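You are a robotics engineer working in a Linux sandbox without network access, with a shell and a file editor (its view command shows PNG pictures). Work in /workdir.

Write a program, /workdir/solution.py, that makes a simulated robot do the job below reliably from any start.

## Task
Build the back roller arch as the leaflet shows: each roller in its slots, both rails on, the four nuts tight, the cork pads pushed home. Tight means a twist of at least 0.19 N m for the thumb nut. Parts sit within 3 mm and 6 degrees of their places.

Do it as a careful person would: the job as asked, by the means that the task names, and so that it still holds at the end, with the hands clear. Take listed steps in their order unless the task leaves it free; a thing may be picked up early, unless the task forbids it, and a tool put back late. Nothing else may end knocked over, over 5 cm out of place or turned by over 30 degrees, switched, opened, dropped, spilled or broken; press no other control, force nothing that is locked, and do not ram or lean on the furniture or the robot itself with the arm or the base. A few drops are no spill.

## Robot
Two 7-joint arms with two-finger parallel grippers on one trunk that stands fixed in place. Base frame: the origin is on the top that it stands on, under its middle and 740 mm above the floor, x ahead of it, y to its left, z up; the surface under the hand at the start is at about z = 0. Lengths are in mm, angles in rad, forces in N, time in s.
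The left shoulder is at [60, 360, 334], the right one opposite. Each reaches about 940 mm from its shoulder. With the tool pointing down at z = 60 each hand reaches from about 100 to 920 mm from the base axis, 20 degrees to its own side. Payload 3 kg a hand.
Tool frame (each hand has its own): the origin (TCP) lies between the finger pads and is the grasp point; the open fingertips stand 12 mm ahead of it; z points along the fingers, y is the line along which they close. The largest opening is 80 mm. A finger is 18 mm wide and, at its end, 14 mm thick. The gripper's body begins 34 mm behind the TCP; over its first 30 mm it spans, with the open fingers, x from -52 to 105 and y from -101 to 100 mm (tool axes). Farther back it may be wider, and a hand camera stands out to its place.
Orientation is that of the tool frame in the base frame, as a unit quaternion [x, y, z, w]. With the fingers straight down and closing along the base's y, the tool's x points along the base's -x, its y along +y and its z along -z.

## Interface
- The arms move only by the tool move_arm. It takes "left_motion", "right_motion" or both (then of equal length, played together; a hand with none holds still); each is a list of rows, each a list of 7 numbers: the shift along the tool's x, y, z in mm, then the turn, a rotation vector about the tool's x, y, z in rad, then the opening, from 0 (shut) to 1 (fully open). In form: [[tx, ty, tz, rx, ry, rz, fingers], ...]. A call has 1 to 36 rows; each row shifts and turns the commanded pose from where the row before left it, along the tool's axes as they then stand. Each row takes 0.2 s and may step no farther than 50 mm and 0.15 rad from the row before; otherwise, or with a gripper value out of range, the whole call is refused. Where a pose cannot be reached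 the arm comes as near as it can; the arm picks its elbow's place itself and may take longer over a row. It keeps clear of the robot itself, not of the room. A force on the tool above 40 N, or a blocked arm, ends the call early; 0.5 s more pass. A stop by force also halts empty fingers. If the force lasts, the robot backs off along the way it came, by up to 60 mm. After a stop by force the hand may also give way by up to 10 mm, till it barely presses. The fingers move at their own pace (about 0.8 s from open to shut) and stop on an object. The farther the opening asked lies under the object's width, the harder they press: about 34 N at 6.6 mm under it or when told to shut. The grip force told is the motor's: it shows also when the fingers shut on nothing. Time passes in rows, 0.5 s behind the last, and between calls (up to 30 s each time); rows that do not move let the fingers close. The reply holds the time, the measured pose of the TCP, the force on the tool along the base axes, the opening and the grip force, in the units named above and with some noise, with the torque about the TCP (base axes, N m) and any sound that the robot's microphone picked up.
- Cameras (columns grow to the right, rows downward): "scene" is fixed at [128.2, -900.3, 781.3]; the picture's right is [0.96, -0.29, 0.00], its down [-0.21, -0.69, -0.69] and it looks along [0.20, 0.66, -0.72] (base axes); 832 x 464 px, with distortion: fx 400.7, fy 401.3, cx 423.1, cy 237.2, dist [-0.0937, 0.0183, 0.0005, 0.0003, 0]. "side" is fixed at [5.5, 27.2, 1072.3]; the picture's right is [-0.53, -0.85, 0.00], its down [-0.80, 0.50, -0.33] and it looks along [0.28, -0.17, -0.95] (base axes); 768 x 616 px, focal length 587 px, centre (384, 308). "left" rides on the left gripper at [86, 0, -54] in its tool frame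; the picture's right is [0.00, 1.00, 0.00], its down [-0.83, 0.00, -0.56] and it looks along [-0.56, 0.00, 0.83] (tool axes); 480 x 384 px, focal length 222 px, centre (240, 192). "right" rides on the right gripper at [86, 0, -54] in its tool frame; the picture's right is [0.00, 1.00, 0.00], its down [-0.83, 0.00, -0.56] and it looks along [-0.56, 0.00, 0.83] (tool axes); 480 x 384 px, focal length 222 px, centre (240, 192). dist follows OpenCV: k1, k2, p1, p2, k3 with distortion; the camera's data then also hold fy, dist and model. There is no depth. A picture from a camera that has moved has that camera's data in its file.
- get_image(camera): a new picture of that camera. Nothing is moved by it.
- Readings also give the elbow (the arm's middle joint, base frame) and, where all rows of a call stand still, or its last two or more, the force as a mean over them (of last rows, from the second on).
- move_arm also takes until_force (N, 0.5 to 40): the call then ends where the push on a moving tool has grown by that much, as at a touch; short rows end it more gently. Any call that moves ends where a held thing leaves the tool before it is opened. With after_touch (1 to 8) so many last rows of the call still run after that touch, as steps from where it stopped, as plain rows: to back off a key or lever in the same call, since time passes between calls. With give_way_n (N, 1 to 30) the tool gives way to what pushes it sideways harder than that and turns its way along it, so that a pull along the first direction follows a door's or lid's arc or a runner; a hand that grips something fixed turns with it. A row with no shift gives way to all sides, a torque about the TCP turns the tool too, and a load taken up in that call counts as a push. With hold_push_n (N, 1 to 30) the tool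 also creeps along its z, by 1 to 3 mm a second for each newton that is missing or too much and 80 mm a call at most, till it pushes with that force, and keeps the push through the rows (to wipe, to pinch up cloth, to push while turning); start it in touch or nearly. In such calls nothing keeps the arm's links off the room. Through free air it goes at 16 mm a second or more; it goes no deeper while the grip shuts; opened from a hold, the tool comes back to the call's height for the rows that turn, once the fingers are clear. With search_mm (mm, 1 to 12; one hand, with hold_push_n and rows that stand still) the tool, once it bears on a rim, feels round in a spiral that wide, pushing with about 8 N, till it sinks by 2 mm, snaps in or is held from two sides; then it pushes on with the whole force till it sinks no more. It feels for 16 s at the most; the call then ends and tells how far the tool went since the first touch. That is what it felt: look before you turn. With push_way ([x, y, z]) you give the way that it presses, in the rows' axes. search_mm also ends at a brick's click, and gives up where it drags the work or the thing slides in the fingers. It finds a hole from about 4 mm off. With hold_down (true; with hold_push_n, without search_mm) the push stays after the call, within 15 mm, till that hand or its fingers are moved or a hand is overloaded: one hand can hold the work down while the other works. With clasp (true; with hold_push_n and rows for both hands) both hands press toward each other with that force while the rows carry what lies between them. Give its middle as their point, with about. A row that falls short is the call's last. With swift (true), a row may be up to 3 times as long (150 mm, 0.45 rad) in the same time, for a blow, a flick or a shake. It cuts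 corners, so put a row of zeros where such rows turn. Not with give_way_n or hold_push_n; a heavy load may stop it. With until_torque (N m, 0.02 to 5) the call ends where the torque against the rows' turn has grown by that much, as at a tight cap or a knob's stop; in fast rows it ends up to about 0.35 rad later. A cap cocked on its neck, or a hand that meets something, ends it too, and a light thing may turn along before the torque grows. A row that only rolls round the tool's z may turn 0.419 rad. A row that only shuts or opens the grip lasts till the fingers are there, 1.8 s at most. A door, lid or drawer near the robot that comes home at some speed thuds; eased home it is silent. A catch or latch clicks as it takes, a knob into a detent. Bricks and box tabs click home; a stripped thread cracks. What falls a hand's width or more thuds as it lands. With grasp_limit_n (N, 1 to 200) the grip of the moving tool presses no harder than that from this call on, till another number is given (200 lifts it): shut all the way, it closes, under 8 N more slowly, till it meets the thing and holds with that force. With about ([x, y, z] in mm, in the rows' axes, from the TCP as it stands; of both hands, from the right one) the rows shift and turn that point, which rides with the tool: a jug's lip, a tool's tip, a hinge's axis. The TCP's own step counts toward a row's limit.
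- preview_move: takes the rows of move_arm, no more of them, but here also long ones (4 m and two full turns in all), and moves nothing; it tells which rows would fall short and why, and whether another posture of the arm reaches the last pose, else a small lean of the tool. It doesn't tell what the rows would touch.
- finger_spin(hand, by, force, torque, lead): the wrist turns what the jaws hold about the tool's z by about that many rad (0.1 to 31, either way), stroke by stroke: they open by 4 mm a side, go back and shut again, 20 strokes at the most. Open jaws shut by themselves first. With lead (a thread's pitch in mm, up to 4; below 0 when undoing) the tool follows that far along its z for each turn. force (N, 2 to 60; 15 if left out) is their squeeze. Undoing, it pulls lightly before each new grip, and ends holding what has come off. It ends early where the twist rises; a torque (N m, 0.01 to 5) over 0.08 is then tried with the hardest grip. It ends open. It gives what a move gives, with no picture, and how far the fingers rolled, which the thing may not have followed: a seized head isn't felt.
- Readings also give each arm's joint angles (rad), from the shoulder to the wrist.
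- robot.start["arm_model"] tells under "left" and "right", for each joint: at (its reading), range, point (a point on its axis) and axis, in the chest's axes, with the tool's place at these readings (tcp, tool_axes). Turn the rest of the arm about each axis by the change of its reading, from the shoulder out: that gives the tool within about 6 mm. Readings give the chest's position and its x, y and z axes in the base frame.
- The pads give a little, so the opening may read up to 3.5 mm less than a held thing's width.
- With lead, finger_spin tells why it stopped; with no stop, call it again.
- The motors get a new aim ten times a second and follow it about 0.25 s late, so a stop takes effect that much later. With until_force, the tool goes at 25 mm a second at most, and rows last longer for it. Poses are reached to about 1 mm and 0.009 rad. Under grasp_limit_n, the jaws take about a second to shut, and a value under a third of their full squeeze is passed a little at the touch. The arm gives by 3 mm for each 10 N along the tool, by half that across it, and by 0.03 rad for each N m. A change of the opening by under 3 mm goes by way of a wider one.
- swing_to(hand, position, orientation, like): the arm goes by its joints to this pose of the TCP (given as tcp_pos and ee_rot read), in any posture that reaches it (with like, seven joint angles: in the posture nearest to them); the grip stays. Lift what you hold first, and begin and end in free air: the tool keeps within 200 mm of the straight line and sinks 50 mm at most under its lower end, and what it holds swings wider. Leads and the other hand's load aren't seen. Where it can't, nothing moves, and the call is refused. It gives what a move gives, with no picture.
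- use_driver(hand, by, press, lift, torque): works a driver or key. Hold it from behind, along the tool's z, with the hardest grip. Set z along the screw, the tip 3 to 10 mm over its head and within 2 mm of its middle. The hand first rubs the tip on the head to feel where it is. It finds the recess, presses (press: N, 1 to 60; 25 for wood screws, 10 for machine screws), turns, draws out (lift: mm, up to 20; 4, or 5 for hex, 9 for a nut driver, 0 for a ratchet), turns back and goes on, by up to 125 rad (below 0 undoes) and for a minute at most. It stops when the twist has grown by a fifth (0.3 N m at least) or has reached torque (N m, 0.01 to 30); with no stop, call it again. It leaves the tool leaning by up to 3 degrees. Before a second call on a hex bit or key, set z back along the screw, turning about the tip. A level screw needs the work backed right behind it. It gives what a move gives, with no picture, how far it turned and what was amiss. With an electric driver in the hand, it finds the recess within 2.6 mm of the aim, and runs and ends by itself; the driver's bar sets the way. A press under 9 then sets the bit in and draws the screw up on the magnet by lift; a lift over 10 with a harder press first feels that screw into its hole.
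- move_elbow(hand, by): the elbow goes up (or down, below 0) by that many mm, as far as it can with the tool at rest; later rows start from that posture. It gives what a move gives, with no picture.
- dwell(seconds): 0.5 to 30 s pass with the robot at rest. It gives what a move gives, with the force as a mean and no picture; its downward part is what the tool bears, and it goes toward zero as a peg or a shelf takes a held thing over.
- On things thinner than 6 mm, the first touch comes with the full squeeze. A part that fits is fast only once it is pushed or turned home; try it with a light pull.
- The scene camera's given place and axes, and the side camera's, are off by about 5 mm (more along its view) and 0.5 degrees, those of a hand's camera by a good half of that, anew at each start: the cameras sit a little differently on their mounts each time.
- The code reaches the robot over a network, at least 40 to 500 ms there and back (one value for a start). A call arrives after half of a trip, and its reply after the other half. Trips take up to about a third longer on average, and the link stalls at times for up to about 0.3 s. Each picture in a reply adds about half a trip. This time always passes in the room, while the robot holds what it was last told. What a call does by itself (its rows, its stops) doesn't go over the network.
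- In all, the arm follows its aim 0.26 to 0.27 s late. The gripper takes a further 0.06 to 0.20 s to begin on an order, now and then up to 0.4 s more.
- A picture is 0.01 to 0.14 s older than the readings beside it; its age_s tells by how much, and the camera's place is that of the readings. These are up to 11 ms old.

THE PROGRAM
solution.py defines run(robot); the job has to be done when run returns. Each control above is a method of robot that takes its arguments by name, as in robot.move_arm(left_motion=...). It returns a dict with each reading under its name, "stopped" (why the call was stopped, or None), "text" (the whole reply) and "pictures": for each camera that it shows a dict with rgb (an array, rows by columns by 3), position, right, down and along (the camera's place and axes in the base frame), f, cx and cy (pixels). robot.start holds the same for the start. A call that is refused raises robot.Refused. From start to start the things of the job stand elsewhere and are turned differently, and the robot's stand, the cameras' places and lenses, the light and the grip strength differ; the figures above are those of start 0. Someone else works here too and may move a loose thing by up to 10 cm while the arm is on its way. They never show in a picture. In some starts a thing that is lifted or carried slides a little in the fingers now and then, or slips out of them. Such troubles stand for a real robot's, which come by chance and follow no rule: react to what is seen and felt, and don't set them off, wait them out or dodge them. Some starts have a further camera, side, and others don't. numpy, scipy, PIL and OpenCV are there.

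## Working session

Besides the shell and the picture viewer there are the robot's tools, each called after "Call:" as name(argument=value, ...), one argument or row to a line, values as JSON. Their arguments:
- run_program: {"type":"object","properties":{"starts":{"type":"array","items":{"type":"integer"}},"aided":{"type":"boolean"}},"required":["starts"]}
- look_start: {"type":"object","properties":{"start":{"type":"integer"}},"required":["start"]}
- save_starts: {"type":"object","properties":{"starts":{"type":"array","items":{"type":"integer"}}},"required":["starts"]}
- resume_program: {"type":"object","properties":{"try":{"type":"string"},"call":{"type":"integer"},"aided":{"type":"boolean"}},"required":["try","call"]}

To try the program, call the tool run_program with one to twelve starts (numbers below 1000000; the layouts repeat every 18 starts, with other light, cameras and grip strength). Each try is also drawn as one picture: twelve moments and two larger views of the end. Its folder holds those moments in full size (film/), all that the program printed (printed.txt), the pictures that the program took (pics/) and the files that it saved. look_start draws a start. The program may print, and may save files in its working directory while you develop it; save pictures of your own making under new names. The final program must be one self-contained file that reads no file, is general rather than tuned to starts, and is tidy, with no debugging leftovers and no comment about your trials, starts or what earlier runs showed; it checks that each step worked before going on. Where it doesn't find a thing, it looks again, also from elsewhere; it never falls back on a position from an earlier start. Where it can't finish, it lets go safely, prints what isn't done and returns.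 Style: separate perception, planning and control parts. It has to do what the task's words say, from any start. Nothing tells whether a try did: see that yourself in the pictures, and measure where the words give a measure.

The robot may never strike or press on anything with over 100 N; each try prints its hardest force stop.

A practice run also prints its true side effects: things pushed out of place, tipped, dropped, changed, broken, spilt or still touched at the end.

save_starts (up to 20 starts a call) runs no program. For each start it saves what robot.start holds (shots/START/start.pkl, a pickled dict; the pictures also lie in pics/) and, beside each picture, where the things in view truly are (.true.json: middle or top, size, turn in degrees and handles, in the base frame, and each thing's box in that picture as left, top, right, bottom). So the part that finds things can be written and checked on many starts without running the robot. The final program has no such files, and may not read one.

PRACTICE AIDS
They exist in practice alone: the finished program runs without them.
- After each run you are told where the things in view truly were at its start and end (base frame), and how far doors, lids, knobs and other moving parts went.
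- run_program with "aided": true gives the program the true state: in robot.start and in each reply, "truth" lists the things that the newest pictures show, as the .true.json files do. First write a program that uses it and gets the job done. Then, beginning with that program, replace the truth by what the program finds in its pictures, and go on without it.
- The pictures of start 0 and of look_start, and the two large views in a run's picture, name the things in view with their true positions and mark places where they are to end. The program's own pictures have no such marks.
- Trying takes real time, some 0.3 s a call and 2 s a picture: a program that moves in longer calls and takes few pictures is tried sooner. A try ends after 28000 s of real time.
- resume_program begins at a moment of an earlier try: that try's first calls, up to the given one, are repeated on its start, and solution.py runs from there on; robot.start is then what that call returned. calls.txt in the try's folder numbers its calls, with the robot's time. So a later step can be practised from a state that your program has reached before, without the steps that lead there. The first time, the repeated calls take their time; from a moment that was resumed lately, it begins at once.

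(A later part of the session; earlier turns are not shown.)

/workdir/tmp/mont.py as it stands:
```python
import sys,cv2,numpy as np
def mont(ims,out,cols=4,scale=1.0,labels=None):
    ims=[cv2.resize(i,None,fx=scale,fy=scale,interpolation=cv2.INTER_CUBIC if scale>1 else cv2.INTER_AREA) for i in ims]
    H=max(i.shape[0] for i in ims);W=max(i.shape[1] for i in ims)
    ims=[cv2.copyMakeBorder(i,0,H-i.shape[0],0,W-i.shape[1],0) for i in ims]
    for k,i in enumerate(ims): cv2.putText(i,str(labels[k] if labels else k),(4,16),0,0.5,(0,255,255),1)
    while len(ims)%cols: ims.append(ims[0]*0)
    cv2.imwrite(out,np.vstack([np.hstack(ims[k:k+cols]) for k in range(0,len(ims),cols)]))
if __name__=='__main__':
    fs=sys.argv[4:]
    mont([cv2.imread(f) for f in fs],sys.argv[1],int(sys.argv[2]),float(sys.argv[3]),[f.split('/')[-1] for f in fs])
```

Call:
run_program(
  starts=[138,139,140,141,142,143,146,149,150,154,155,159],
  aided=true,
)

```text
start 138: the program ran to its end; ended at 1394 s after 833 calls; force stops 0; side effects: none; picture: runs/032_start138/film.png
truly, at the start (base frame, mm): arch frame middle [357.0, -171.0, 37.0], turned -89.0 degrees; smooth roller middle [242.0, 152.0, 24.0], turned -52.0 degrees; ridged roller middle [510.0, 238.0, 18.0], turned 88.0 degrees; ball roller middle [295.0, -401.0, 24.0], turned -90.0 degrees; ridged roller middle [294.0, -456.0, 24.0], turned -90.0 degrees; ball roller middle [276.0, 108.0, 24.0], turned -52.0 degrees; ridged roller middle [194.0, -647.0, 18.0], turned 81.0 degrees; smooth roller middle [294.0, -512.0, 24.0], turned -90.0 degrees; curved rail middle [238.0, -169.0, 26.0], turned -87.0 degrees; cork pad middle [142.0, -138.0, 14.0], turned 177.0 degrees; curved rail middle [484.0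, -188.0, 26.0], turned -89.0 degrees; cork pad middle [563.0, 149.0, 14.0], turned 16.0 degrees; thumb nut middle [473.0, -433.0, 8.0], turned -20.0 degrees; thumb nut middle [585.0, -439.0, 8.0], turned -89.0 degrees; thumb nut middle [409.0, -522.0, 8.0], turned 145.0 degrees; thumb nut middle [463.0, -519.0, 8.0], turned -100.0 degrees
truly, at the end (base frame, mm): arch frame middle [358.0, -173.0, 37.0], turned -89.0 degrees; smooth roller middle [356.0, -53.0, 37.0], turned -89.0 degrees; ridged roller middle [356.0, -93.0, 54.0], turned -89.0 degrees; ball roller middle [358.0, -213.0, 64.0], turned -89.0 degrees; ridged roller middle [358.0, -173.0, 68.0], turned -89.0 degrees; ball roller middle [357.0, -134.0, 64.0], turned -89.0 degrees; ridged roller middle [359.0, -253.0, 54.0], turned -89.0 degrees; smooth roller middle [360.0, -292.0, 37.0], turned -89.0 degrees; curved rail middle [424.0, -172.0, 56.0], turned 91.0 degrees; cork pad middle [355.0, -6.0, 40.0], turned -89.0 degrees; curved rail middle [292.0, -174.0, 56.0], turned -89.0 degrees; cork pad middle [360.0, -339.0, 40.0], turned -90.0 degrees; thumb nut middle [426.0, -338.0, 44.0], turned 52.0 degrees; thumb nut middle [294.0, -340.0, 44.0], turned 145.0 degrees; thumb nut middle [290.0, -8.0, 44.0], turned -147.0 degrees; thumb nut middle [422.0, -6.0, 44.0], turned -32.0 degrees
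Setback: a smooth roller would not go onto its seat.
Setback: a smooth roller does not sit right.
The arch is built.

start 139: the program ran to its end; ended at 1369 s after 788 calls; force stops 0; side effects: none; picture: runs/032_start139/film.png
truly, at the start (base frame, mm): arch frame middle [325.0, -108.0, 37.0], turned -91.0 degrees; smooth roller middle [295.0, 170.0, 24.0], turned -90.0 degrees; ridged roller middle [287.0, 299.0, 18.0], turned -61.0 degrees; ball roller middle [268.0, -361.0, 24.0], turned -88.0 degrees; ridged roller middle [270.0, -416.0, 24.0], turned -88.0 degrees; ball roller middle [295.0, 114.0, 24.0], turned -90.0 degrees; ridged roller middle [356.0, -627.0, 18.0], turned 121.0 degrees; smooth roller middle [272.0, -472.0, 24.0], turned -88.0 degrees; curved rail middle [148.0, -31.0, 26.0], turned -97.0 degrees; cork pad middle [511.0, 125.0, 14.0], turned -85.0 degrees; curved rail middle [451.0, -153.0, 26.0], turned -91.0 degrees; cork pad middle [641.0, 175.0, 14.0], turned 81.0 degrees; thumb nut middle [421.0, -513.0, 8.0], turned 176.0 degrees; thumb nut middle [575.0, -506.0, 8.0], turned -87.0 degrees; thumb nut middle [403.0, -410.0, 8.0], turned 74.0 degrees; thumb nut middle [396.0, -355.0, 8.0], turned -178.0 degrees
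truly, at the end (base frame, mm): arch frame middle [325.0, -109.0, 37.0], turned -91.0 degrees; smooth roller middle [327.0, 11.0, 37.0], turned -91.0 degrees; ridged roller middle [326.0, -29.0, 54.0], turned 89.0 degrees; ball roller middle [326.0, -70.0, 64.0], turned -91.0 degrees; ridged roller middle [325.0, -108.0, 68.0], turned -91.0 degrees; ball roller middle [325.0, -148.0, 64.0], turned 89.0 degrees; ridged roller middle [325.0, -189.0, 54.0], turned -91.0 degrees; smooth roller middle [323.0, -228.0, 37.0], turned 89.0 degrees; curved rail middle [391.0, -109.0, 56.0], turned -91.0 degrees; cork pad middle [328.0, 58.0, 40.0], turned 89.0 degrees; curved rail middle [259.0, -108.0, 56.0], turned -91.0 degrees; cork pad middle [322.0, -276.0, 40.0], turned 89.0 degrees; thumb nut middle [394.0, 56.0, 44.0], turned -122.0 degrees; thumb nut middle [389.0, -276.0, 44.0], turned -16.0 degrees; thumb nut middle [262.0, 58.0, 44.0], turned 30.0 degrees; thumb nut middle [257.0, -274.0, 44.0], turned 21.0 degrees
Setback: an arm found no way.
The arch is built.

start 140: the program ran to its end; ended at 1365 s after 841 calls; force stops 0; side effects: none; picture: runs/032_start140/film.png
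truly, at the start (base frame, mm): arch frame middle [310.0, -180.0, 37.0], turned -79.0 degrees; smooth roller middle [401.0, 253.0, 18.0], turned -95.0 degrees; ridged roller middle [141.0, 153.0, 18.0], turned -17.0 degrees; ball roller middle [290.0, -420.0, 24.0], turned -90.0 degrees; ridged roller middle [290.0, -476.0, 24.0], turned -90.0 degrees; ball roller middle [295.0, 64.0, 24.0], turned -90.0 degrees; ridged roller middle [359.0, -657.0, 18.0], turned -113.0 degrees; smooth roller middle [291.0, -532.0, 24.0], turned -90.0 degrees; curved rail middle [140.0, -137.0, 26.0], turned -85.0 degrees; cork pad middle [462.0, 132.0, 14.0], turned -2.0 degrees; curved rail middle [451.0, -146.0, 26.0], turned -88.0 degrees; cork pad middle [568.0, 139.0, 14.0], turned -160.0 degrees; thumb nut middle [447.0, -565.0, 8.0], turned 138.0 degrees; thumb nut middle [402.0, -466.0, 8.0], turned -52.0 degrees; thumb nut middle [462.0, -434.0, 8.0], turned 163.0 degrees; thumb nut middle [494.0, -495.0, 8.0], turned -79.0 degrees
truly, at the end (base frame, mm): arch frame middle [308.0, -180.0, 37.0], turned -79.0 degrees; smooth roller middle [330.0, -298.0, 37.0], turned 101.0 degrees; ridged roller middle [308.0, -181.0, 68.0], turned -79.0 degrees; ball roller middle [316.0, -220.0, 64.0], turned -79.0 degrees; ridged roller middle [323.0, -259.0, 54.0], turned -79.0 degrees; ball roller middle [301.0, -141.0, 64.0], turned 101.0 degrees; ridged roller middle [293.0, -102.0, 54.0], turned -79.0 degrees; smooth roller middle [287.0, -63.0, 37.0], turned 101.0 degrees; curved rail middle [244.0, -193.0, 56.0], turned -79.0 degrees; cork pad middle [339.0, -344.0, 40.0], turned -79.0 degrees; curved rail middle [373.0, -167.0, 56.0], turned -79.0 degrees; cork pad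 middle [277.0, -16.0, 40.0], turned 101.0 degrees; thumb nut middle [274.0, -356.0, 44.0], turned 37.0 degrees; thumb nut middle [404.0, -331.0, 44.0], turned -143.0 degrees; thumb nut middle [342.0, -5.0, 44.0], turned -136.0 degrees; thumb nut middle [213.0, -29.0, 44.0], turned 29.0 degrees
Setback: a smooth roller would not go onto its seat.
Setback: the frame or the part in the fingers has shifted.
Setback: a thumb nut slipped out of the fingers.
The arch is built.

start 141: the program ran to its end; ended at 1524 s after 849 calls; force stops 1, the hardest at 40 N; side effects: none; picture: runs/032_start141/film.png
truly, at the start (base frame, mm): arch frame middle [348.0, -285.0, 37.0], turned -89.0 degrees; smooth roller middle [243.0, 19.0, 24.0], turned -95.0 degrees; ridged roller middle [259.0, 133.0, 18.0], turned -179.0 degrees; ball roller middle [295.0, -521.0, 24.0], turned -90.0 degrees; ridged roller middle [295.0, -577.0, 24.0], turned -90.0 degrees; ball roller middle [238.0, -37.0, 24.0], turned -95.0 degrees; ridged roller middle [212.0, -790.0, 18.0], turned 133.0 degrees; smooth roller middle [295.0, -633.0, 24.0], turned -90.0 degrees; curved rail middle [191.0, -301.0, 26.0], turned -98.0 degrees; cork pad middle [392.0, -37.0, 14.0], turned -98.0 degrees; curved rail middle [462.0, -294.0, 26.0], turned -88.0 degrees; cork pad middle [514.0, 53.0, 14.0], turned 61.0 degrees; thumb nut middle [482.0, -567.0, 8.0], turned -10.0 degrees; thumb nut middle [413.0, -594.0, 8.0], turned 123.0 degrees; thumb nut middle [424.0, -519.0, 8.0], turned 110.0 degrees; thumb nut middle [541.0, -573.0, 8.0], turned -18.0 degrees
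truly, at the end (base frame, mm): arch frame middle [347.0, -285.0, 37.0], turned -89.0 degrees; smooth roller middle [350.0, -405.0, 37.0], turned 91.0 degrees; ridged roller middle [347.0, -285.0, 68.0], turned -89.0 degrees; ball roller middle [345.0, -245.0, 65.0], turned -89.0 degrees; ridged roller middle [348.0, -365.0, 54.0], turned -89.0 degrees; ball roller middle [348.0, -325.0, 64.0], turned -89.0 degrees; ridged roller middle [345.0, -206.0, 54.0], turned 91.0 degrees; smooth roller middle [344.0, -166.0, 37.0], turned 91.0 degrees; curved rail middle [281.0, -287.0, 56.0], turned -89.0 degrees; cork pad middle [351.0, -452.0, 40.0], turned -89.0 degrees; curved rail middle [413.0, -285.0, 56.0], turned 91.0 degrees; cork pad middle [343.0, -118.0, 40.0], turned -89.0 degrees; thumb nut middle [409.0, -118.0, 44.0], turned 51.0 degrees; thumb nut middle [417.0, -450.0, 44.0], turned 43.0 degrees; thumb nut middle [277.0, -121.0, 44.0], turned -106.0 degrees; thumb nut middle [285.0, -453.0, 44.0], turned -46.0 degrees
Setback: the frame or the part in the fingers has shifted.
Setback: a rail slipped out of the fingers.
Setback: something has been moved.
The arch is built.

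start 142: the program ran to its end; ended at 1727 s after 934 calls; force stops 0; side effects: none; picture: runs/032_start142/film.png
truly, at the start (base frame, mm): arch frame middle [331.0, -184.0, 37.0], turned -88.0 degrees; smooth roller middle [231.0, 106.0, 24.0], turned -98.0 degrees; ridged roller middle [77.0, -188.0, 18.0], turned 141.0 degrees; ball roller middle [301.0, -410.0, 24.0], turned -89.0 degrees; ridged roller middle [303.0, -466.0, 24.0], turned -89.0 degrees; ball roller middle [224.0, 50.0, 24.0], turned -98.0 degrees; ridged roller middle [212.0, -642.0, 18.0], turned -97.0 degrees; smooth roller middle [304.0, -522.0, 24.0], turned -89.0 degrees; curved rail middle [214.0, -181.0, 26.0], turned -92.0 degrees; cork pad middle [422.0, 86.0, 14.0], turned -110.0 degrees; curved rail middle [454.0, -200.0, 26.0], turned -88.0 degrees; cork pad middle [534.0, 186.0, 14.0], turned 162.0 degrees; thumb nut middle [443.0, -468.0, 8.0], turned -68.0 degrees; thumb nut middle [635.0, -422.0, 8.0], turned 95.0 degrees; thumb nut middle [418.0, -536.0, 8.0], turned 50.0 degrees; thumb nut middle [533.0, -484.0, 8.0], turned -165.0 degrees
truly, at the end (base frame, mm): arch frame middle [331.0, -185.0, 37.0], turned -88.0 degrees; smooth roller middle [328.0, -65.0, 37.0], turned -88.0 degrees; ridged roller middle [328.0, -105.0, 54.0], turned -88.0 degrees; ball roller middle [334.0, -225.0, 64.0], turned -88.0 degrees; ridged roller middle [335.0, -264.0, 54.0], turned -88.0 degrees; ball roller middle [330.0, -145.0, 64.0], turned -88.0 degrees; ridged roller middle [331.0, -184.0, 68.0], turned -88.0 degrees; smooth roller middle [335.0, -304.0, 37.0], turned 92.0 degrees; curved rail middle [265.0, -186.0, 56.0], turned -88.0 degrees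; cork pad middle [338.0, -351.0, 40.0], turned 92.0 degrees; curved rail middle [397.0, -181.0, 56.0], turned -88.0 degrees; cork pad middle [325.0, -18.0, 40.0], turned -88.0 degrees; thumb nut middle [391.0, -16.0, 44.0], turned -14.0 degrees; thumb nut middle [272.0, -353.0, 44.0], turned 18.0 degrees; thumb nut middle [259.0, -21.0, 44.0], turned 91.0 degrees; thumb nut middle [404.0, -348.0, 44.0], turned 89.0 degrees
Setback: a smooth roller would not go onto its seat.
The arch is built.

start 143: the program ran to its end; ended at 1347 s after 772 calls; force stops 0; side effects: none; picture: runs/032_start143/film.png
truly, at the start (base frame, mm): arch frame middle [337.0, -180.0, 37.0], turned -85.0 degrees; smooth roller middle [268.0, 126.0, 24.0], turned -83.0 degrees; ridged roller middle [298.0, 243.0, 18.0], turned -56.0 degrees; ball roller middle [276.0, -433.0, 24.0], turned -91.0 degrees; ridged roller middle [275.0, -488.0, 24.0], turned -91.0 degrees; ball roller middle [114.0, -116.0, 17.0], turned 171.0 degrees; ridged roller middle [274.0, -665.0, 18.0], turned 138.0 degrees; smooth roller middle [273.0, -544.0, 24.0], turned -91.0 degrees; curved rail middle [203.0, -210.0, 26.0], turned -90.0 degrees; cork pad middle [424.0, 77.0, 14.0], turned 133.0 degrees; curved rail middle [477.0, -180.0, 26.0], turned -90.0 degrees; cork pad middle [466.0, 179.0, 14.0], turned 66.0 degrees; thumb nut middle [528.0, -463.0, 8.0], turned -158.0 degrees; thumb nut middle [479.0, -462.0, 8.0], turned 165.0 degrees; thumb nut middle [535.0, -524.0, 8.0], turned -22.0 degrees; thumb nut middle [401.0, -474.0, 8.0], turned -122.0 degrees
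truly, at the end (base frame, mm): arch frame middle [338.0, -180.0, 37.0], turned -86.0 degrees; smooth roller middle [327.0, -60.0, 37.0], turned -85.0 degrees; ridged roller middle [332.0, -100.0, 54.0], turned 95.0 degrees; ball roller middle [341.0, -220.0, 64.0], turned -85.0 degrees; ridged roller middle [344.0, -259.0, 54.0], turned -85.0 degrees; ball roller middle [334.0, -139.0, 64.0], turned 95.0 degrees; ridged roller middle [338.0, -179.0, 68.0], turned 95.0 degrees; smooth roller middle [348.0, -299.0, 37.0], turned -86.0 degrees; curved rail middle [403.0, -175.0, 56.0], turned 94.0 degrees; cork pad middle [324.0, -13.0, 40.0], turned -86.0 degrees; curved rail middle [271.0, -185.0, 56.0], turned -86.0 degrees; cork pad middle [350.0, -346.0, 40.0], turned -86.0 degrees; thumb nut middle [416.0, -340.0, 44.0], turned -7.0 degrees; thumb nut middle [390.0, -9.0, 44.0], turned -133.0 degrees; thumb nut middle [285.0, -350.0, 44.0], turned -125.0 degrees; thumb nut middle [259.0, -19.0, 44.0], turned -60.0 degrees
The arch is built.

start 146: the program ran to its end; ended at 1508 s after 900 calls; force stops 1, the hardest at 40 N; side effects: none; picture: runs/032_start146/film.png
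truly, at the start (base frame, mm): arch frame middle [326.0, 21.0, 37.0], turned -92.0 degrees; smooth roller middle [319.0, 313.0, 24.0], turned -91.0 degrees; ridged roller middle [339.0, 454.0, 18.0], turned 125.0 degrees; ball roller middle [273.0, -205.0, 24.0], turned -88.0 degrees; ridged roller middle [276.0, -261.0, 24.0], turned -88.0 degrees; ball roller middle [319.0, 256.0, 24.0], turned -91.0 degrees; ridged roller middle [408.0, -419.0, 18.0], turned 38.0 degrees; smooth roller middle [132.0, 80.0, 18.0], turned -161.0 degrees; curved rail middle [218.0, 20.0, 26.0], turned -90.0 degrees; cork pad middle [512.0, 323.0, 14.0], turned -67.0 degrees; curved rail middle [462.0, 30.0, 26.0], turned -96.0 degrees; cork pad middle [483.0, 420.0, 14.0], turned -64.0 degrees; thumb nut middle [394.0, -269.0, 8.0], turned 128.0 degrees; thumb nut middle [531.0, -332.0, 8.0], turned 150.0 degrees; thumb nut middle [463.0, -209.0, 8.0], turned 51.0 degrees; thumb nut middle [551.0, -252.0, 8.0], turned -22.0 degrees
truly, at the end (base frame, mm): arch frame middle [326.0, 20.0, 37.0], turned -92.0 degrees; smooth roller middle [329.0, 139.0, 37.0], turned -92.0 degrees; ridged roller middle [328.0, 100.0, 54.0], turned -92.0 degrees; ball roller middle [326.0, -20.0, 64.0], turned -92.0 degrees; ridged roller middle [326.0, 20.0, 68.0], turned -92.0 degrees; ball roller middle [327.0, 59.0, 64.0], turned -92.0 degrees; ridged roller middle [324.0, -60.0, 54.0], turned -92.0 degrees; smooth roller middle [323.0, -100.0, 37.0], turned -92.0 degrees; curved rail middle [392.0, 17.0, 56.0], turned 88.0 degrees; cork pad middle [331.0, 187.0, 40.0], turned 88.0 degrees; curved rail middle [260.0, 21.0, 56.0], turned -92.0 degrees; cork pad middle [321.0, -147.0, 40.0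], turned 88.0 degrees; thumb nut middle [265.0, 188.0, 44.0], turned -171.0 degrees; thumb nut middle [397.0, 184.0, 44.0], turned -146.0 degrees; thumb nut middle [387.0, -148.0, 44.0], turned 115.0 degrees; thumb nut middle [255.0, -144.0, 44.0], turned 9.0 degrees
Setback: a smooth roller slipped out of the fingers.
The arch is built.

start 149: the program ran to its end; ended at 1537 s after 830 calls; force stops 0; side effects: none; picture: runs/032_start149/film.png
truly, at the start (base frame, mm): arch frame middle [355.0, -179.0, 37.0], turned -91.0 degrees; smooth roller middle [315.0, 262.0, 18.0], turned 74.0 degrees; ridged roller middle [140.0, 42.0, 18.0], turned -11.0 degrees; ball roller middle [306.0, -413.0, 24.0], turned -95.0 degrees; ridged roller middle [300.0, -469.0, 24.0], turned -95.0 degrees; ball roller middle [547.0, 250.0, 17.0], turned -90.0 degrees; ridged roller middle [396.0, -684.0, 18.0], turned 53.0 degrees; smooth roller middle [295.0, -524.0, 24.0], turned -95.0 degrees; curved rail middle [221.0, -158.0, 26.0], turned -90.0 degrees; cork pad middle [451.0, 80.0, 14.0], turned -106.0 degrees; curved rail middle [489.0, -176.0, 26.0], turned -91.0 degrees; cork pad middle [477.0, 175.0, 14.0], turned -97.0 degrees; thumb nut middle [474.0, -567.0, 8.0], turned -17.0 degrees; thumb nut middle [507.0, -436.0, 8.0], turned 90.0 degrees; thumb nut middle [424.0, -426.0, 8.0], turned 60.0 degrees; thumb nut middle [441.0, -510.0, 8.0], turned -64.0 degrees
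truly, at the end (base frame, mm): arch frame middle [354.0, -179.0, 37.0], turned -91.0 degrees; smooth roller middle [357.0, -59.0, 37.0], turned -91.0 degrees; ridged roller middle [355.0, -99.0, 54.0], turned -91.0 degrees; ball roller middle [354.0, -140.0, 64.0], turned -91.0 degrees; ridged roller middle [353.0, -259.0, 54.0], turned -91.0 degrees; ball roller middle [353.0, -219.0, 65.0], turned 89.0 degrees; ridged roller middle [354.0, -179.0, 68.0], turned 89.0 degrees; smooth roller middle [353.0, -298.0, 37.0], turned -91.0 degrees; curved rail middle [420.0, -180.0, 56.0], turned 89.0 degrees; cork pad middle [352.0, -346.0, 40.0], turned 89.0 degrees; curved rail middle [288.0, -178.0, 56.0], turned 89.0 degrees; cork pad middle [357.0, -12.0, 40.0], turned 89.0 degrees; thumb nut middle [418.0, -346.0, 44.0], turned -123.0 degrees; thumb nut middle [286.0, -344.0, 44.0], turned -15.0 degrees; thumb nut middle [291.0, -12.0, 44.0], turned -173.0 degrees; thumb nut middle [423.0, -14.0, 44.0], turned -13.0 degrees
Setback: something has been moved.
The arch is built.

start 150: the program ran to its end; ended at 1863 s after 994 calls; force stops 0; side effects: none; picture: runs/032_start150/film.png
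truly, at the start (base frame, mm): arch frame middle [326.0, -287.0, 37.0], turned -89.0 degrees; smooth roller middle [290.0, 40.0, 24.0], turned -90.0 degrees; ridged roller middle [305.0, 130.0, 18.0], turned 138.0 degrees; ball roller middle [289.0, -517.0, 24.0], turned -91.0 degrees; ridged roller middle [288.0, -572.0, 24.0], turned -91.0 degrees; ball roller middle [56.0, -129.0, 17.0], turned 2.0 degrees; ridged roller middle [386.0, -782.0, 18.0], turned -29.0 degrees; smooth roller middle [288.0, -628.0, 24.0], turned -91.0 degrees; curved rail middle [195.0, -276.0, 26.0], turned -82.0 degrees; cork pad middle [435.0, -36.0, 14.0], turned 119.0 degrees; curved rail middle [432.0, -315.0, 26.0], turned -91.0 degrees; cork pad middle [589.0, 91.0, 14.0], turned -87.0 degrees; thumb nut middle [492.0, -613.0, 8.0], turned -161.0 degrees; thumb nut middle [111.0, -488.0, 8.0], turned 74.0 degrees; thumb nut middle [491.0, -550.0, 8.0], turned 40.0 degrees; thumb nut middle [438.0, -633.0, 8.0], turned -13.0 degrees
truly, at the end (base frame, mm): arch frame middle [325.0, -288.0, 37.0], turned -89.0 degrees; smooth roller middle [323.0, -168.0, 37.0], turned -89.0 degrees; ridged roller middle [326.0, -287.0, 68.0], turned -89.0 degrees; ball roller middle [326.0, -328.0, 64.0], turned -89.0 degrees; ridged roller middle [327.0, -367.0, 54.0], turned -89.0 degrees; ball roller middle [325.0, -247.0, 64.0], turned 91.0 degrees; ridged roller middle [324.0, -208.0, 54.0], turned -89.0 degrees; smooth roller middle [327.0, -408.0, 37.0], turned -89.0 degrees; curved rail middle [391.0, -287.0, 56.0], turned -89.0 degrees; cork pad middle [322.0, -121.0, 40.0], turned 91.0 degrees; curved rail middle [260.0, -289.0, 56.0], turned -89.0 degrees; cork pad middle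 [328.0, -455.0, 40.0], turned -89.0 degrees; thumb nut middle [389.0, -121.0, 44.0], turned -177.0 degrees; thumb nut middle [394.0, -453.0, 44.0], turned -54.0 degrees; thumb nut middle [262.0, -455.0, 44.0], turned 139.0 degrees; thumb nut middle [257.0, -123.0, 44.0], turned 71.0 degrees
Setback: a thumb nut slipped out of the fingers.
The arch is built.

start 154: the program ran to its end; ended at 1756 s after 855 calls; force stops 0; side effects: none; picture: runs/032_start154/film.png
truly, at the start (base frame, mm): arch frame middle [328.0, -157.0, 37.0], turned -90.0 degrees; smooth roller middle [303.0, 130.0, 24.0], turned -92.0 degrees; ridged roller middle [330.0, 284.0, 18.0], turned -93.0 degrees; ball roller middle [310.0, -429.0, 24.0], turned -88.0 degrees; ridged roller middle [312.0, -485.0, 24.0], turned -88.0 degrees; ball roller middle [145.0, 26.0, 17.0], turned 177.0 degrees; ridged roller middle [317.0, -597.0, 24.0], turned -88.0 degrees; smooth roller middle [437.0, -679.0, 18.0], turned 83.0 degrees; curved rail middle [220.0, -180.0, 26.0], turned -89.0 degrees; cork pad middle [426.0, 162.0, 14.0], turned -175.0 degrees; curved rail middle [473.0, -182.0, 26.0], turned -90.0 degrees; cork pad middle [551.0, 100.0, 14.0], turned 85.0 degrees; thumb nut middle [617.0, -449.0, 8.0], turned -165.0 degrees; thumb nut middle [84.0, -475.0, 8.0], turned -131.0 degrees; thumb nut middle [418.0, -376.0, 8.0], turned -176.0 degrees; thumb nut middle [461.0, -468.0, 8.0], turned 25.0 degrees
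truly, at the end (base frame, mm): arch frame middle [327.0, -157.0, 37.0], turned -90.0 degrees; smooth roller middle [327.0, -277.0, 37.0], turned 90.0 degrees; ridged roller middle [327.0, -77.0, 54.0], turned -90.0 degrees; ball roller middle [327.0, -117.0, 65.0], turned 90.0 degrees; ridged roller middle [327.0, -236.0, 54.0], turned -90.0 degrees; ball roller middle [327.0, -197.0, 64.0], turned -90.0 degrees; ridged roller middle [327.0, -156.0, 68.0], turned -90.0 degrees; smooth roller middle [327.0, -37.0, 37.0], turned 91.0 degrees; curved rail middle [394.0, -157.0, 56.0], turned 90.0 degrees; cork pad middle [328.0, -324.0, 40.0], turned 90.0 degrees; curved rail middle [261.0, -157.0, 56.0], turned -90.0 degrees; cork pad middle [327.0, 10.0, 40.0], turned -90.0 degrees; thumb nut middle [394.0, -323.0, 44.0], turned -27.0 degrees; thumb nut middle [262.0, -323.0, 44.0], turned 40.0 degrees; thumb nut middle [261.0, 9.0, 44.0], turned 174.0 degrees; thumb nut middle [393.0, 9.0, 44.0], turned 73.0 degrees
Setback: something has been moved.
The arch is built.

start 155: the program ran to its end; ended at 2018 s after 1000 calls; force stops 0; side effects: none; picture: runs/032_start155/film.png
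truly, at the start (base frame, mm): arch frame middle [356.0, -357.0, 37.0], turned -90.0 degrees; smooth roller middle [326.0, -71.0, 24.0], turned -90.0 degrees; ridged roller middle [326.0, -15.0, 24.0], turned -90.0 degrees; ball roller middle [224.0, -614.0, 24.0], turned -88.0 degrees; ridged roller middle [225.0, -669.0, 24.0], turned -88.0 degrees; ball roller middle [326.0, -128.0, 24.0], turned -90.0 degrees; ridged roller middle [301.0, -885.0, 18.0], turned -77.0 degrees; smooth roller middle [461.0, -736.0, 18.0], turned 2.0 degrees; curved rail middle [189.0, -342.0, 26.0], turned -85.0 degrees; cork pad middle [356.0, 67.0, 14.0], turned -138.0 degrees; curved rail middle [458.0, -430.0, 26.0], turned -90.0 degrees; cork pad middle [517.0, -81.0, 14.0], turned -116.0 degrees; thumb nut middle [388.0, -615.0, 8.0], turned -157.0 degrees; thumb nut middle [405.0, -667.0, 8.0], turned -37.0 degrees; thumb nut middle [163.0, -563.0, 8.0], turned 179.0 degrees; thumb nut middle [617.0, -639.0, 8.0], turned 97.0 degrees
truly, at the end (base frame, mm): arch frame middle [356.0, -357.0, 37.0], turned -90.0 degrees; smooth roller middle [355.0, -237.0, 37.0], turned -90.0 degrees; ridged roller middle [356.0, -357.0, 68.0], turned 90.0 degrees; ball roller middle [355.0, -397.0, 64.0], turned -90.0 degrees; ridged roller middle [356.0, -437.0, 54.0], turned 90.0 degrees; ball roller middle [356.0, -318.0, 64.0], turned -90.0 degrees; ridged roller middle [356.0, -277.0, 54.0], turned -90.0 degrees; smooth roller middle [356.0, -477.0, 37.0], turned -90.0 degrees; curved rail middle [421.0, -357.0, 56.0], turned -90.0 degrees; cork pad middle [355.0, -524.0, 40.0], turned 90.0 degrees; curved rail middle [289.0, -357.0, 56.0], turned -90.0 degrees; cork pad middle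 [356.0, -190.0, 40.0], turned 90.0 degrees; thumb nut middle [421.0, -523.0, 44.0], turned 76.0 degrees; thumb nut middle [422.0, -191.0, 44.0], turned -89.0 degrees; thumb nut middle [289.0, -523.0, 44.0], turned -38.0 degrees; thumb nut middle [290.0, -191.0, 44.0], turned -63.0 degrees
Setback: a thumb nut slipped out of the fingers.
The arch is built.

start 159: the program ran to its end; ended at 1437 s after 808 calls; force stops 0; side effects: none; picture: runs/032_start159/film.png
truly, at the start (base frame, mm): arch frame middle [348.0, -285.0, 37.0], turned -89.0 degrees; smooth roller middle [243.0, 19.0, 24.0], turned -95.0 degrees; ridged roller middle [259.0, 133.0, 18.0], turned -179.0 degrees; ball roller middle [295.0, -521.0, 24.0], turned -90.0 degrees; ridged roller middle [295.0, -577.0, 24.0], turned -90.0 degrees; ball roller middle [238.0, -37.0, 24.0], turned -95.0 degrees; ridged roller middle [212.0, -790.0, 18.0], turned 133.0 degrees; smooth roller middle [295.0, -633.0, 24.0], turned -90.0 degrees; curved rail middle [191.0, -301.0, 26.0], turned -98.0 degrees; cork pad middle [392.0, -37.0, 14.0], turned -98.0 degrees; curved rail middle [462.0, -294.0, 26.0], turned -88.0 degrees; cork pad middle [514.0, 53.0, 14.0], turned 61.0 degrees; thumb nut middle [482.0, -567.0, 8.0], turned -10.0 degrees; thumb nut middle [413.0, -594.0, 8.0], turned 123.0 degrees; thumb nut middle [424.0, -519.0, 8.0], turned 110.0 degrees; thumb nut middle [541.0, -573.0, 8.0], turned -18.0 degrees
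truly, at the end (base frame, mm): arch frame middle [348.0, -285.0, 37.0], turned -89.0 degrees; smooth roller middle [352.0, -404.0, 37.0], turned 91.0 degrees; ridged roller middle [349.0, -285.0, 68.0], turned -89.0 degrees; ball roller middle [350.0, -325.0, 64.0], turned -89.0 degrees; ridged roller middle [350.0, -365.0, 54.0], turned -89.0 degrees; ball roller middle [348.0, -245.0, 64.0], turned 91.0 degrees; ridged roller middle [347.0, -205.0, 54.0], turned 91.0 degrees; smooth roller middle [346.0, -165.0, 37.0], turned 91.0 degrees; curved rail middle [414.0, -283.0, 56.0], turned 91.0 degrees; cork pad middle [352.0, -452.0, 40.0], turned 92.0 degrees; curved rail middle [283.0, -287.0, 56.0], turned -89.0 degrees; cork pad middle [344.0, -118.0, 40.0], turned -89.0 degrees; thumb nut middle [410.0, -117.0, 44.0], turned 47.0 degrees; thumb nut middle [286.0, -452.0, 44.0], turned -153.0 degrees; thumb nut middle [278.0, -120.0, 44.0], turned -108.0 degrees; thumb nut middle [418.0, -449.0, 44.0], turned 122.0 degrees
Setback: a thumb nut slipped out of the fingers.
Setback: a thumb nut slipped out of the fingers.
The arch is built.
```

```bash
cd /workdir; for s in 138 140 142; do echo == $s; grep -B7 -A1 "SETBACK a smooth" runs/032_start$s/log.txt | grep -v "fit frame" | cut -d' ' -f2- | sed 's/ roller//; s/  */ /g' | cut -c1-190; done
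```

```text
== 138
#216 fit smooth<242.0 152.0 24.0|38.0 -0.0 0.0> moved [1.06 0.28] sup 0.72 col 0.85 spr 0.16 ERR [-0. 0. -0.] yaw 0.0 tilt 0
#226 nudged 0.53 0.67
#226 fit smooth<354.9 -51.7 138.0|-178.9 0.2 16.1> moved [0.68 0.16] sup 0.84 col 0.48 spr 1.59 ERR [-0.1 0.3 -1. ] yaw 0.1 tilt 15
#229 nudged 0.39 0.49
#229 fit smooth<354.7 -50.8 77.4|-175.4 11.3 16.5> moved [4.38 11.62] sup 0.70 col None spr 0.37 ERR [ 0.7 -0.8 -4.6] yaw 3.6 tilt 15
#230 SETBACK a smooth would not go onto its seat
#230 PLAN Transfer smooth<354.7 -50.8 77.4|-175.4 11.3 16.5> right None -> [120. 0.] <354.1 -49.2 43.4|175.7 -10.6 24.5> 4.55
--
#238 lowered [1.47] False
#242 fit smooth<354.7 -48.7 41.5|179.0 -3.0 1.1> moved [4.97 3.77] sup 0.84 col 0.75 spr 0.42 ERR [-0.3 0.3 0.5] yaw -1.0 tilt 22
#242 seat error [4.97 3.63]
#251 fit smooth<354.8 -49.0 41.7|178.9 -3.4 1.5> moved [5.21 4.27] sup 0.68 col 0.85 spr 0.21 ERR [-0.2 -0. 0.7] yaw -1.1 tilt 22
#251 seat error [5.21 4.04]
#251 SETBACK a smooth does not sit right
#251 PLAN Transfer smooth<354.8 -49.0 41.7|178.9 -3.4 1.5> left <355.1 -48.1 47.7|-1.1 3.4 -9.5> -> [120. 0.] <354.8 -50.7 44.6|-178.9 0.0 8.0> 7.48
== 140
#195 fit smooth<286.7 -64.4 79.9|-168.5 1.4 7.9> moved [1.04 1.47] sup 0.67 col 0.60 spr 1.38 ERR [-1.3 -0.4 -1.1] yaw 0.5 tilt 6
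#197 lowered [15.75] True
#200 nudged 0.15 0.65
#200 fit smooth<282.2 -65.4 72.7|-168.4 1.6 8.2> moved [7.10 1.74] sup 0.68 col 0.58 spr 0.67 ERR [-5.8 -3.4 -7.3] yaw -1.4 tilt 7
#201 SETBACK a smooth would not go onto its seat
#201 PLAN Transfer smooth<282.2 -65.4 72.7|-168.4 1.6 8.2> right None -> aside <95.0 123.8 28.2|-150.3 -2.8 8.5> 11.24
== 142
#208 fit smooth<304.3 -520.9 24.0|0.9 0.0 0.0> moved [0.71 0.41] sup 0.52 col 0.61 spr 0.18 ERR [ 0.3 0.1 -0. ] yaw -0.1 tilt 0
#217 nudged 0.60 0.60
#217 fit smooth<336.5 -303.7 138.2|1.5 -1.9 8.2> moved [0.56 2.27] sup 0.88 col 0.41 spr 1.93 ERR [0.5 0.3 0.2] yaw -0.5 tilt 8
#220 nudged 0.37 0.66
#220 fit smooth<336.0 -302.0 78.7|4.1 6.6 8.3> moved [3.05 7.16] sup 0.76 col 0.52 spr 0.39 ERR [ 0. 1. -3.3] yaw 1.1 tilt 9
#221 SETBACK a smooth would not go onto its seat
#221 PLAN Transfer smooth<336.0 -302.0 78.7|4.1 6.6 8.3> right None -> aside <419.2 178.2 30.3|29.1 -5.1 8.2> 9.20
```

```bash
cd /workdir && sed -n '/^def fit(/,/^class Sweep/p' src/40_perception.py; sed -n '/    def remeasure/,/    def find_frame_again/p' src/40_perception.py; grep -n "IN_HAND\|^SURE\|LIKELY" src/40_perception.py | head
```

```text
def fit(kind, guess, views, others, leeway=ON_TABLE, about=None, reach=5.0):
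    """Moves a thing from a guess until its edges lie on those in the pictures.

    The leeway counts in the axes of the pose given as about, or else in the base's, about the thing's middle.
    The support is the share of its edges that were found, for the direction of movement where that is least;
    the spread is how far its farthest point could be off, in mm.
    """
    body, so_far = Body(kind, guess), np.zeros(6)
    about = pose(body.middle) if about is None else about
    for count, span in enumerate(np.geomspace(reach, 1.5, 4).tolist() + [1.5]):
        if count in (0, 2):
            shown = [(view, some) for view in views for some in [outline(body, view, others)] if len(some) > 4]
        if not shown:
            return Fit(Body(kind, guess), 0.0, None, np.inf)
        match = Match(*map(np.concatenate, zip(*[match_edges(body, view, some, span) for view, some in shown])))
        rows = twist_rows(match, about)
        step = robust_step(rows, match.offsets, match.weights, span, so_far, leeway)
        so_far += step
        body.pose = about @ twisted(so_far) @ inverse(about) @ guess
    found = np.minimum(1, 3 * match.weights) * np.exp(-((match.offsets - rows @ step) / 0.7) ** 2)
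    per_mm = np.repeat([1, 180 / np.pi / kind.radius], 3)
    rows, free = rows * per_mm, np.array(leeway) > 1
    sure, expected = (rows.T * found) @ rows, rows.T @ rows
    support = (sure.diagonal()[free] + 0.3) / (expected.diagonal()[free] + 0.3)
    sure += np.diag(np.square(per_mm / leeway))
    if kind.spin_axis is not None:
        spin = np.r_[0, 0, 0, body.pose[:3, kind.spin_axis] @ about[:3, :3]]
        sure += 100 * np.outer(spin, spin)
    colour = colour_share(body, kind.colour, views, others)
    return Fit(body, support.min(), colour, np.linalg.eigvalsh(sure)[0] ** -0.5)


def calibrate(frame, views, others):
    """Corrects the cameras' mounts, and the frame's pose, until all views agree on the frame."""
    cameras = list(dict.fromkeys(view.camera for view in views))
    leeway = np.r_[ON_TABLE, np.tile((3, 3, 6, 0.4, 0.4, 0.4), len(cameras))]
    so_far = np.zeros(len(leeway))
    for count, reach in enumerate((11, 9, 7, 5, 4, 3, 2, 1.5, 1.5)):
        if count in (0, 5):
            shown = [(view, some) for view in views for some in [outline(frame, view, others)] if len(some) > 4]
        matches, blocks = [match_edges(frame, view, some, reach) for view, some in shown], []
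        for (view, _), match in zip(shown, matches):
            blocks.append([twist_rows(match, frame.pose)]
                          + [-twist_rows(match, view.pose) * (camera is view.camera) for camera in cameras])
        match = Match(*map(np.concatenate, zip(*matches)))
        step = robust_step(np.block(blocks), match.offsets, match.weights, reach, so_far, leeway)
        so_far += step
        frame.pose = frame.pose @ twisted(step[:6])
        for camera, twist in zip(cameras, step[6:].reshape(-1, 6)):
            camera.mount = camera.mount @ twisted(twist)


# ======================================================================================
# Perception: searching the table
# ======================================================================================

WHOLE_TABLE = ((-60, -1050), (780, 690))
CELL, LAYER = 3.0, 6.0
CERTAIN, SURE, LIKELY = 0.5, 0.35, 0.22


def area_around(point, reach):
    return np.clip([point[:2] - reach, point[:2] + reach], *WHOLE_TABLE)


class Sweep:
    def remeasure(self, body, views, leeway=ON_TABLE, about=None, nudges=()):
        """Corrects a body's pose; False if the views don't show it there. Nudges are twists to further guesses."""
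        found = fit(body.kind, body.pose, views, self.others(body), leeway, about, reach=7)
        if nudges and quality(found) < 0.6:
            guesses = [about @ twisted(nudge) @ inverse(about) @ body.pose for nudge in nudges]
            nudged = max((fit(body.kind, guess, views, self.others(body), leeway, about, reach=7) for guess in guesses),
                         key=quality)
            note('  nudged', quality(found), quality(nudged))  # dev
            found = nudged if quality(nudged) > max(quality(found), SURE) + 0.08 and nudged.spread < 3 else found
        note('  fit', found.body, 'moved', difference(body.pose, found.body.pose), 'sup', found.support, 'col', found.colour, 'spr', found.spread, versus(found.body, views))  # dev
        as_expected = np.all(np.less(difference(body.pose, found.body.pose), (2.5, 2.5)))
        if quality(found) < (LIKELY if as_expected else SURE):
            return False
        body.pose = found.body.pose
        self.move_frame(self.frame.pose)
        return True

    def find_frame_again(self, views):
135:IN_HAND = (6, 0.4, 4, 0.5, 8, 0.4)
136:NUT_IN_HAND = (0.2, 0.4, 4, 0.5, 8, 0.4)
137:RAIL_IN_HAND = (0.4, 0.5, 4, 1, 8, 0.3)
257:CERTAIN, SURE, LIKELY = 0.5, 0.35, 0.22
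656:        if quality(found) < (LIKELY if as_expected else SURE):
```

```bash
cd /workdir && sed -n '/^class View/,/^def fit(/p' src/40_perception.py; sed -n '45,96p' dev/lib.py
```

```text
class View:
    """One picture of a hand camera, with the pose it was taken from and the robot's own parts in it."""

    def __init__(self, camera, picture, position, gap, robot_balls):
        axes = np.column_stack([picture['right'], picture['down'], picture['along']])
        self.tool = pose(position, Rotation.from_matrix(axes @ CAMERA_MOUNT[:3, :3].T).as_matrix())
        self.camera, self.image, self.robot_balls = camera, picture['rgb'].astype(np.float32), robot_balls
        self.focal, self.centre = picture['f'], np.array([picture['cx'], picture['cy']]) - 0.5
        self.hand = Body(hand_shape(round(gap), with_camera=False), self.tool)
        camera.learn_tint(self.image)

    @property
    def pose(self):
        return self.tool @ self.camera.mount

    @property
    def eye(self):
        return self.pose[:3, 3]

    def project(self, points):
        local = apply(inverse(self.pose), points)
        return local[:, :2] / np.maximum(local[:, 2:], 0.1) * self.focal + self.centre

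    def from_plane(self, origin, cell):
        """The homography from the cells (column along y, row along x) of a level grid to pixels."""
        lens = np.array([[self.focal, 0, self.centre[0]], [0, self.focal, self.centre[1]], [0, 0, 1]])
        return lens @ inverse(self.pose)[:3] @ np.column_stack([(0, cell, 0, 0), (cell, 0, 0, 0), (*origin, 1)])

    @cached_property
    def colours(self):
        """For each material, how likely each pixel shows it."""
        tints, weights = chroma(self.image) - self.camera.tint, {}
        for name, ends in COLOURS.items():
            start, end = np.float32(ends)
            along = np.clip((tints - start) @ (end - start) / dot(end - start, end - start), 0, 1)
            off = tints - start - along[..., None] * (end - start)
            weights[name] = 1 / (1 + (off[..., 0] ** 2 + off[..., 1] ** 2) / 0.04 ** 2) ** 3
        total = sum(weights.values()) + 3e-4
        shares = {name: weight / total for name, weight in weights.items()}
        glare = np.clip((self.image[..., 0] - 205) / 30, 0, 1) * (1 - shares['table'] - shares['wood'])
        return {**shares, 'brass': np.maximum(shares['brass'], glare), 'wood': shares['wood'] + 0.8 * shares['brass'],
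                'any part': sum(shares[name] for name in ('walnut', 'wood', 'brass', 'teal'))}

    def paint(self, cover, pieces):
        """Paints convex pieces into a map that tells for each pixel up to which height things are hidden."""
        cover, to_camera = cover.copy(), inverse(self.pose)
        fresh = np.full_like(cover, -FAR)
        for piece in sorted(pieces, key=lambda corners: corners[:, 2].max()):
            local = apply(to_camera, piece)
            ahead, behind = local[local[:, 2] > 5], local[local[:, 2] <= 5][:, None]
            cut = behind + (ahead - behind) * ((5 - behind[..., 2:]) / (ahead - behind)[..., 2:])
            local = np.vstack([ahead, cut.reshape(-1, 3)])
            if len(local):
                outline = np.round(local[:, :2] / local[:, 2:] * self.focal + self.centre).astype(np.int32)
                cv2.fillConvexPoly(fresh, cv2.convexHull(outline), float(piece[:, 2].max()))
        return np.maximum(cover, cv2.dilate(fresh, np.ones((3, 3))))

    @cached_property
    def robot_cover(self):
        return self.paint(np.full(self.image.shape[:2], -FAR, np.float32),
                          [ball[:3] + ball[3] * GLOBE for ball in self.robot_balls])

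    def cover(self, bodies):
        return self.paint(self.robot_cover, [apply(body.pose, piece) for body in [self.hand, *bodies]
                                             for piece in body.kind.pieces])

    def sees(self, points, bodies):
        """Which points are in the picture and hidden neither by the robot nor by the bodies."""
        pixels = np.round(self.project(points)).astype(int)
        seen = np.all((pixels > 2) & (pixels < np.array(self.image.shape[1::-1]) - 3), axis=1)
        seen[seen] = points[seen, 2] > self.robot_cover[pixels[seen, 1], pixels[seen, 0]]
        seen[seen] = ~self.hand.hides(points[seen], self.eye, grown=0.8)
        for body in bodies:
            seen[seen] = ~body.hides(points[seen], self.eye)
        return seen

    def edge_offsets(self, pixels, normals, reach):
        """How far along each normal the likeliest edge lies, in pixels, and how strong it is."""
        step = 0.25 if reach < 5 else 0.5
        offsets = np.arange(-reach - 2, reach + 2.01, step)
        profiles = 0
        for aside in (-0.8, 0, 0.8):
            at = (pixels + aside * normals[:, ::-1] * (1, -1))[:, None] + offsets[:, None] * normals[:, None]
            profiles += cv2.remap(self.image, np.float32(at), None, cv2.INTER_LINEAR, borderMode=cv2.BORDER_REPLICATE)
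        slopes = length(ndimage.gaussian_filter1d(profiles / 3, 0.6 / step, axis=1, order=1)) / step
        before, here, after, offsets = slopes[:, :-2], slopes[:, 1:-1], slopes[:, 2:], offsets[1:-1]
        peaks = (here >= before) & (here > after) & (np.abs(offsets) <= reach)
        best = np.arange(len(pixels)), np.argmax(peaks * np.sqrt(here) * np.exp(-(offsets / reach) ** 2), axis=1)
        fine = 0.5 * (before - after)[best] / np.minimum((before + after - 2 * here)[best], -1e-6)
        return offsets[best[1]] + step * np.clip(fine, -1, 1), (peaks * here)[best]


# ======================================================================================
# Perception: measuring a thing by its edges
# ======================================================================================

# How far a thing may be from its guess: mm along x, y, z, then degrees about them.
ON_TABLE = (30, 30, 0.02, 0.01, 0.01, 20)
LEVEL = (30, 30, 5, 0.05, 0.05, 20)
ANYHOW = (10, 10, 10, 20, 20, 20)
ON_SEAT = (1.5, 1.5, 6, 3, 3, 1.5)
IN_HAND = (6, 0.4, 4, 0.5, 8, 0.4)
NUT_IN_HAND = (0.2, 0.4, 4, 0.5, 8, 0.4)
RAIL_IN_HAND = (0.4, 0.5, 4, 1, 8, 0.3)
RAIL_WATCHED = (6, 0.5, 4, 3, 8, 0.3)
Match = namedtuple('Match', 'points gradients offsets weights')
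Fit = namedtuple('Fit', 'body support colour spread')


def outline(body, view, others):
    """Indices of the body's edge points that show as edges in the view."""
    points, _, normals_a, normals_b = body.kind.edges
    rays = apply(inverse(body.pose), view.eye) - points
    front_a, front_b = dot(rays, normals_a) > 0, dot(rays, normals_b) > 0
    some = np.flatnonzero((front_a != front_b) | (front_a & front_b & (dot(normals_a, normals_b) < 0.6)))
    return some[view.sees(apply(body.pose, points[some]), [body, *others])]


def match_edges(body, view, some, reach):
    """For some edge points of a body: how many pixels off they are, and how that changes as they move."""
    camera = view.pose
    points = apply(body.pose, body.kind.edges.points[some])
    local = apply(inverse(camera), points)
    tangents = body.kind.edges.tangents[some] @ (camera[:3, :3].T @ body.pose[:3, :3]).T
    flat = local[:, :2] / local[:, 2:]
    along = (tangents[:, :2] - flat * tangents[:, 2:]) * view.focal / local[:, 2:]
    normals = unit(along[:, ::-1] * (1, -1))
    offsets, strengths = view.edge_offsets(view.project(points), normals, reach)
    gradients = np.c_[normals, -dot(normals, flat)] * view.focal / local[:, 2:] @ camera[:3, :3].T
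    scale = np.minimum(1, 1.5 / length(gradients))
    return Match(points, gradients * scale[:, None], offsets * scale, np.clip((strengths - 3) / 9, 0, 1))


def twist_rows(match, about):
    """How the offsets answer to a small shift and turn along the axes of a pose."""
    moments = np.cross(match.points - about[:3, 3], match.gradients) * np.pi / 180
    return np.hstack([match.gradients @ about[:3, :3], moments @ about[:3, :3]])


def twisted(twist):
    return shift(*twist[:3]) @ turn(*twist[3:])


def robust_step(rows, offsets, weights, reach, so_far, leeway):
    """The change of the unknowns that best explains the offsets, outliers aside."""
    step, stiffness = np.zeros(len(so_far)), 1 / np.square(leeway)
    for tolerance in np.linspace(reach / 1.5, max(0.3, reach / 5), 5):
        trusted = rows.T * (weights / (1 + ((offsets - rows @ step) / tolerance) ** 2) ** 2)
        step = np.linalg.solve(trusted @ rows + np.diag(stiffness), trusted @ offsets - stiffness * so_far)
    return step


def colour_share(body, colour, views, others):
    """How much of the body's visible surface has a colour; None if hardly any of it is in view."""
    points, normals = body.kind.skin
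    some = thinned(points, body.kind.radius / 8)
    points, normals = apply(body.pose, points[some]), normals[some] @ body.pose[:3, :3].T
    shares = []
    for view in views:
        facing = points[(angle(normals, view.eye - points) < 60) & (normals[:, 2] > 0.3)]
        columns, rows = np.round(view.project(facing[view.sees(facing, [body, *others])])).astype(int).T
        shares.extend(view.colours[colour][rows, columns])
    return np.mean(shares) if len(shares) >= 5 else None


def fit(kind, guess, views, others, leeway=ON_TABLE, about=None, reach=5.0):
def mkviews(T,cams=None):
    st=T[0][2];arms={s:Arm(st['arm_model'][s],st['chest position']) for s in SIDES};cams=cams or {s:Camera() for s in SIDES};V=[]
    for s,p,last,i in shots(T):
        o=OTHER[s];A=arms[s]
        balls=np.vstack([POLE,A.base,arms[o].base,arms[o].balls(last[o+'_joint angles']),A.balls(last[s+'_joint angles'])[A.part_of_ball<5]])
        v=View(cams[s],p,last[s+'_tcp_pos'],last[s+'_finger_gap'],balls);v.call=i;v.side=s;v.truth=T[i][2].get('truth');V.append(v)
    return V,cams,arms
def overlay(v,bodies,sc=2):
    im=cv2.resize(v.image[...,::-1].astype(np.uint8),None,fx=sc,fy=sc,interpolation=cv2.INTER_CUBIC)
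    for b in bodies:
        some=outline(b,v,[o for o in bodies if o is not b])
        if len(some)<1: continue
        m=match_edges(b,v,some,1.5)
        for q,d,w in zip(v.project(m.points),m.offsets,m.weights):
            cv2.circle(im,tuple((((q+.5)*sc-.5)*16).round().astype(int)),8,(0,255,0) if w>0.2 and abs(d)<0.6 else (0,0,255),-1,16,4)
    return im
cv2.setNumThreads(1)
KIND={k.name:k for k in (FRAME,*ROLLERS,RAIL,NUT,PAD,*RACKS,LEAFLET)}
def loadscene(i):
    B,room,arms=pickle.load(open(f'/workdir/tmp/scene{i}.pkl','rb'));S=Scene();S.bodies=[Body(KIND[n],p) for n,p in B];S.frame=S.bodies[0];S.room=room;vars(room).pop('cloud',None);vars(room).setdefault('beyond',room.grid[...,0]>735)
    return S,arms
def topview(S,sc=0.33,extra=()):
    r=S.room;im=np.zeros(r.heights.shape+(3,),np.uint8);im[r.bare]=(90,60,40)
    col=cv2.applyColorMap(np.uint8(np.clip(r.heights,0,255)),cv2.COLORMAP_JET);im[r.heights>0]=col[r.heights>0]
    im=cv2.resize(im,None,fx=6*sc,fy=6*sc,interpolation=cv2.INTER_NEAREST)
    for P,c in [(b.cloud,(255,255,255)) for b in S.bodies]+[(e,(0,255,0)) for e in extra]:
        q=np.clip(((P[:,:2]-r.grid[0,0]+3)*sc).astype(int),0,np.array(im.shape[:2])-1);im[q[:,0],q[:,1]]=c
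    return np.ascontiguousarray(im[::-1,::-1])
def scene_at(run,call):
    f=open(glob.glob(f'/workdir/runs/{run}/scenes.pkl')[0],'rb');room=Room.__new__(Room);vars(room).update(pickle.load(f));last=None
    while True:
        try: x=pickle.load(f)
        except Exception: break
        if x[0]<=call or last is None: last=x
    S=Scene();S.room=room;vars(room).setdefault('beyond',room.grid[...,0]>735)
    for n,p,s in last[1]:
        b=Body(KIND[n],p);S.bodies.append(b)
        if s is not None: b.seat=[q for q in STEPS[b.kind] if np.allclose(q,s)][0]
    S.frame=S.bodies[0]
    for s,(m,t) in last[2].items(): S.cameras[s].mount,S.cameras[s].tints=m,list(t)
    return S
def armsof(T):
    st=T[0][2];return {s:Arm(st['arm_model'][s],st['chest position']) for s in SIDES}
def state_at(T,call):
    last=T[0][2]
    for n,k,r in T[:call+1]:
        if isinstance(r,dict) and 'left_tcp_pos' in r: last=r
    return last
def views_of(run,lo,hi,call=None):
    S=scene_at(run,call or lo);T=trace(run)
    T=[(n,k,r) if n!='get_image' or lo<=i<=hi else ('skip',k,'') for i,(n,k,r) in enumerate(T[:hi+1])]
    V,c,arms=mkviews(T,S.cameras);return S,V,arms
```

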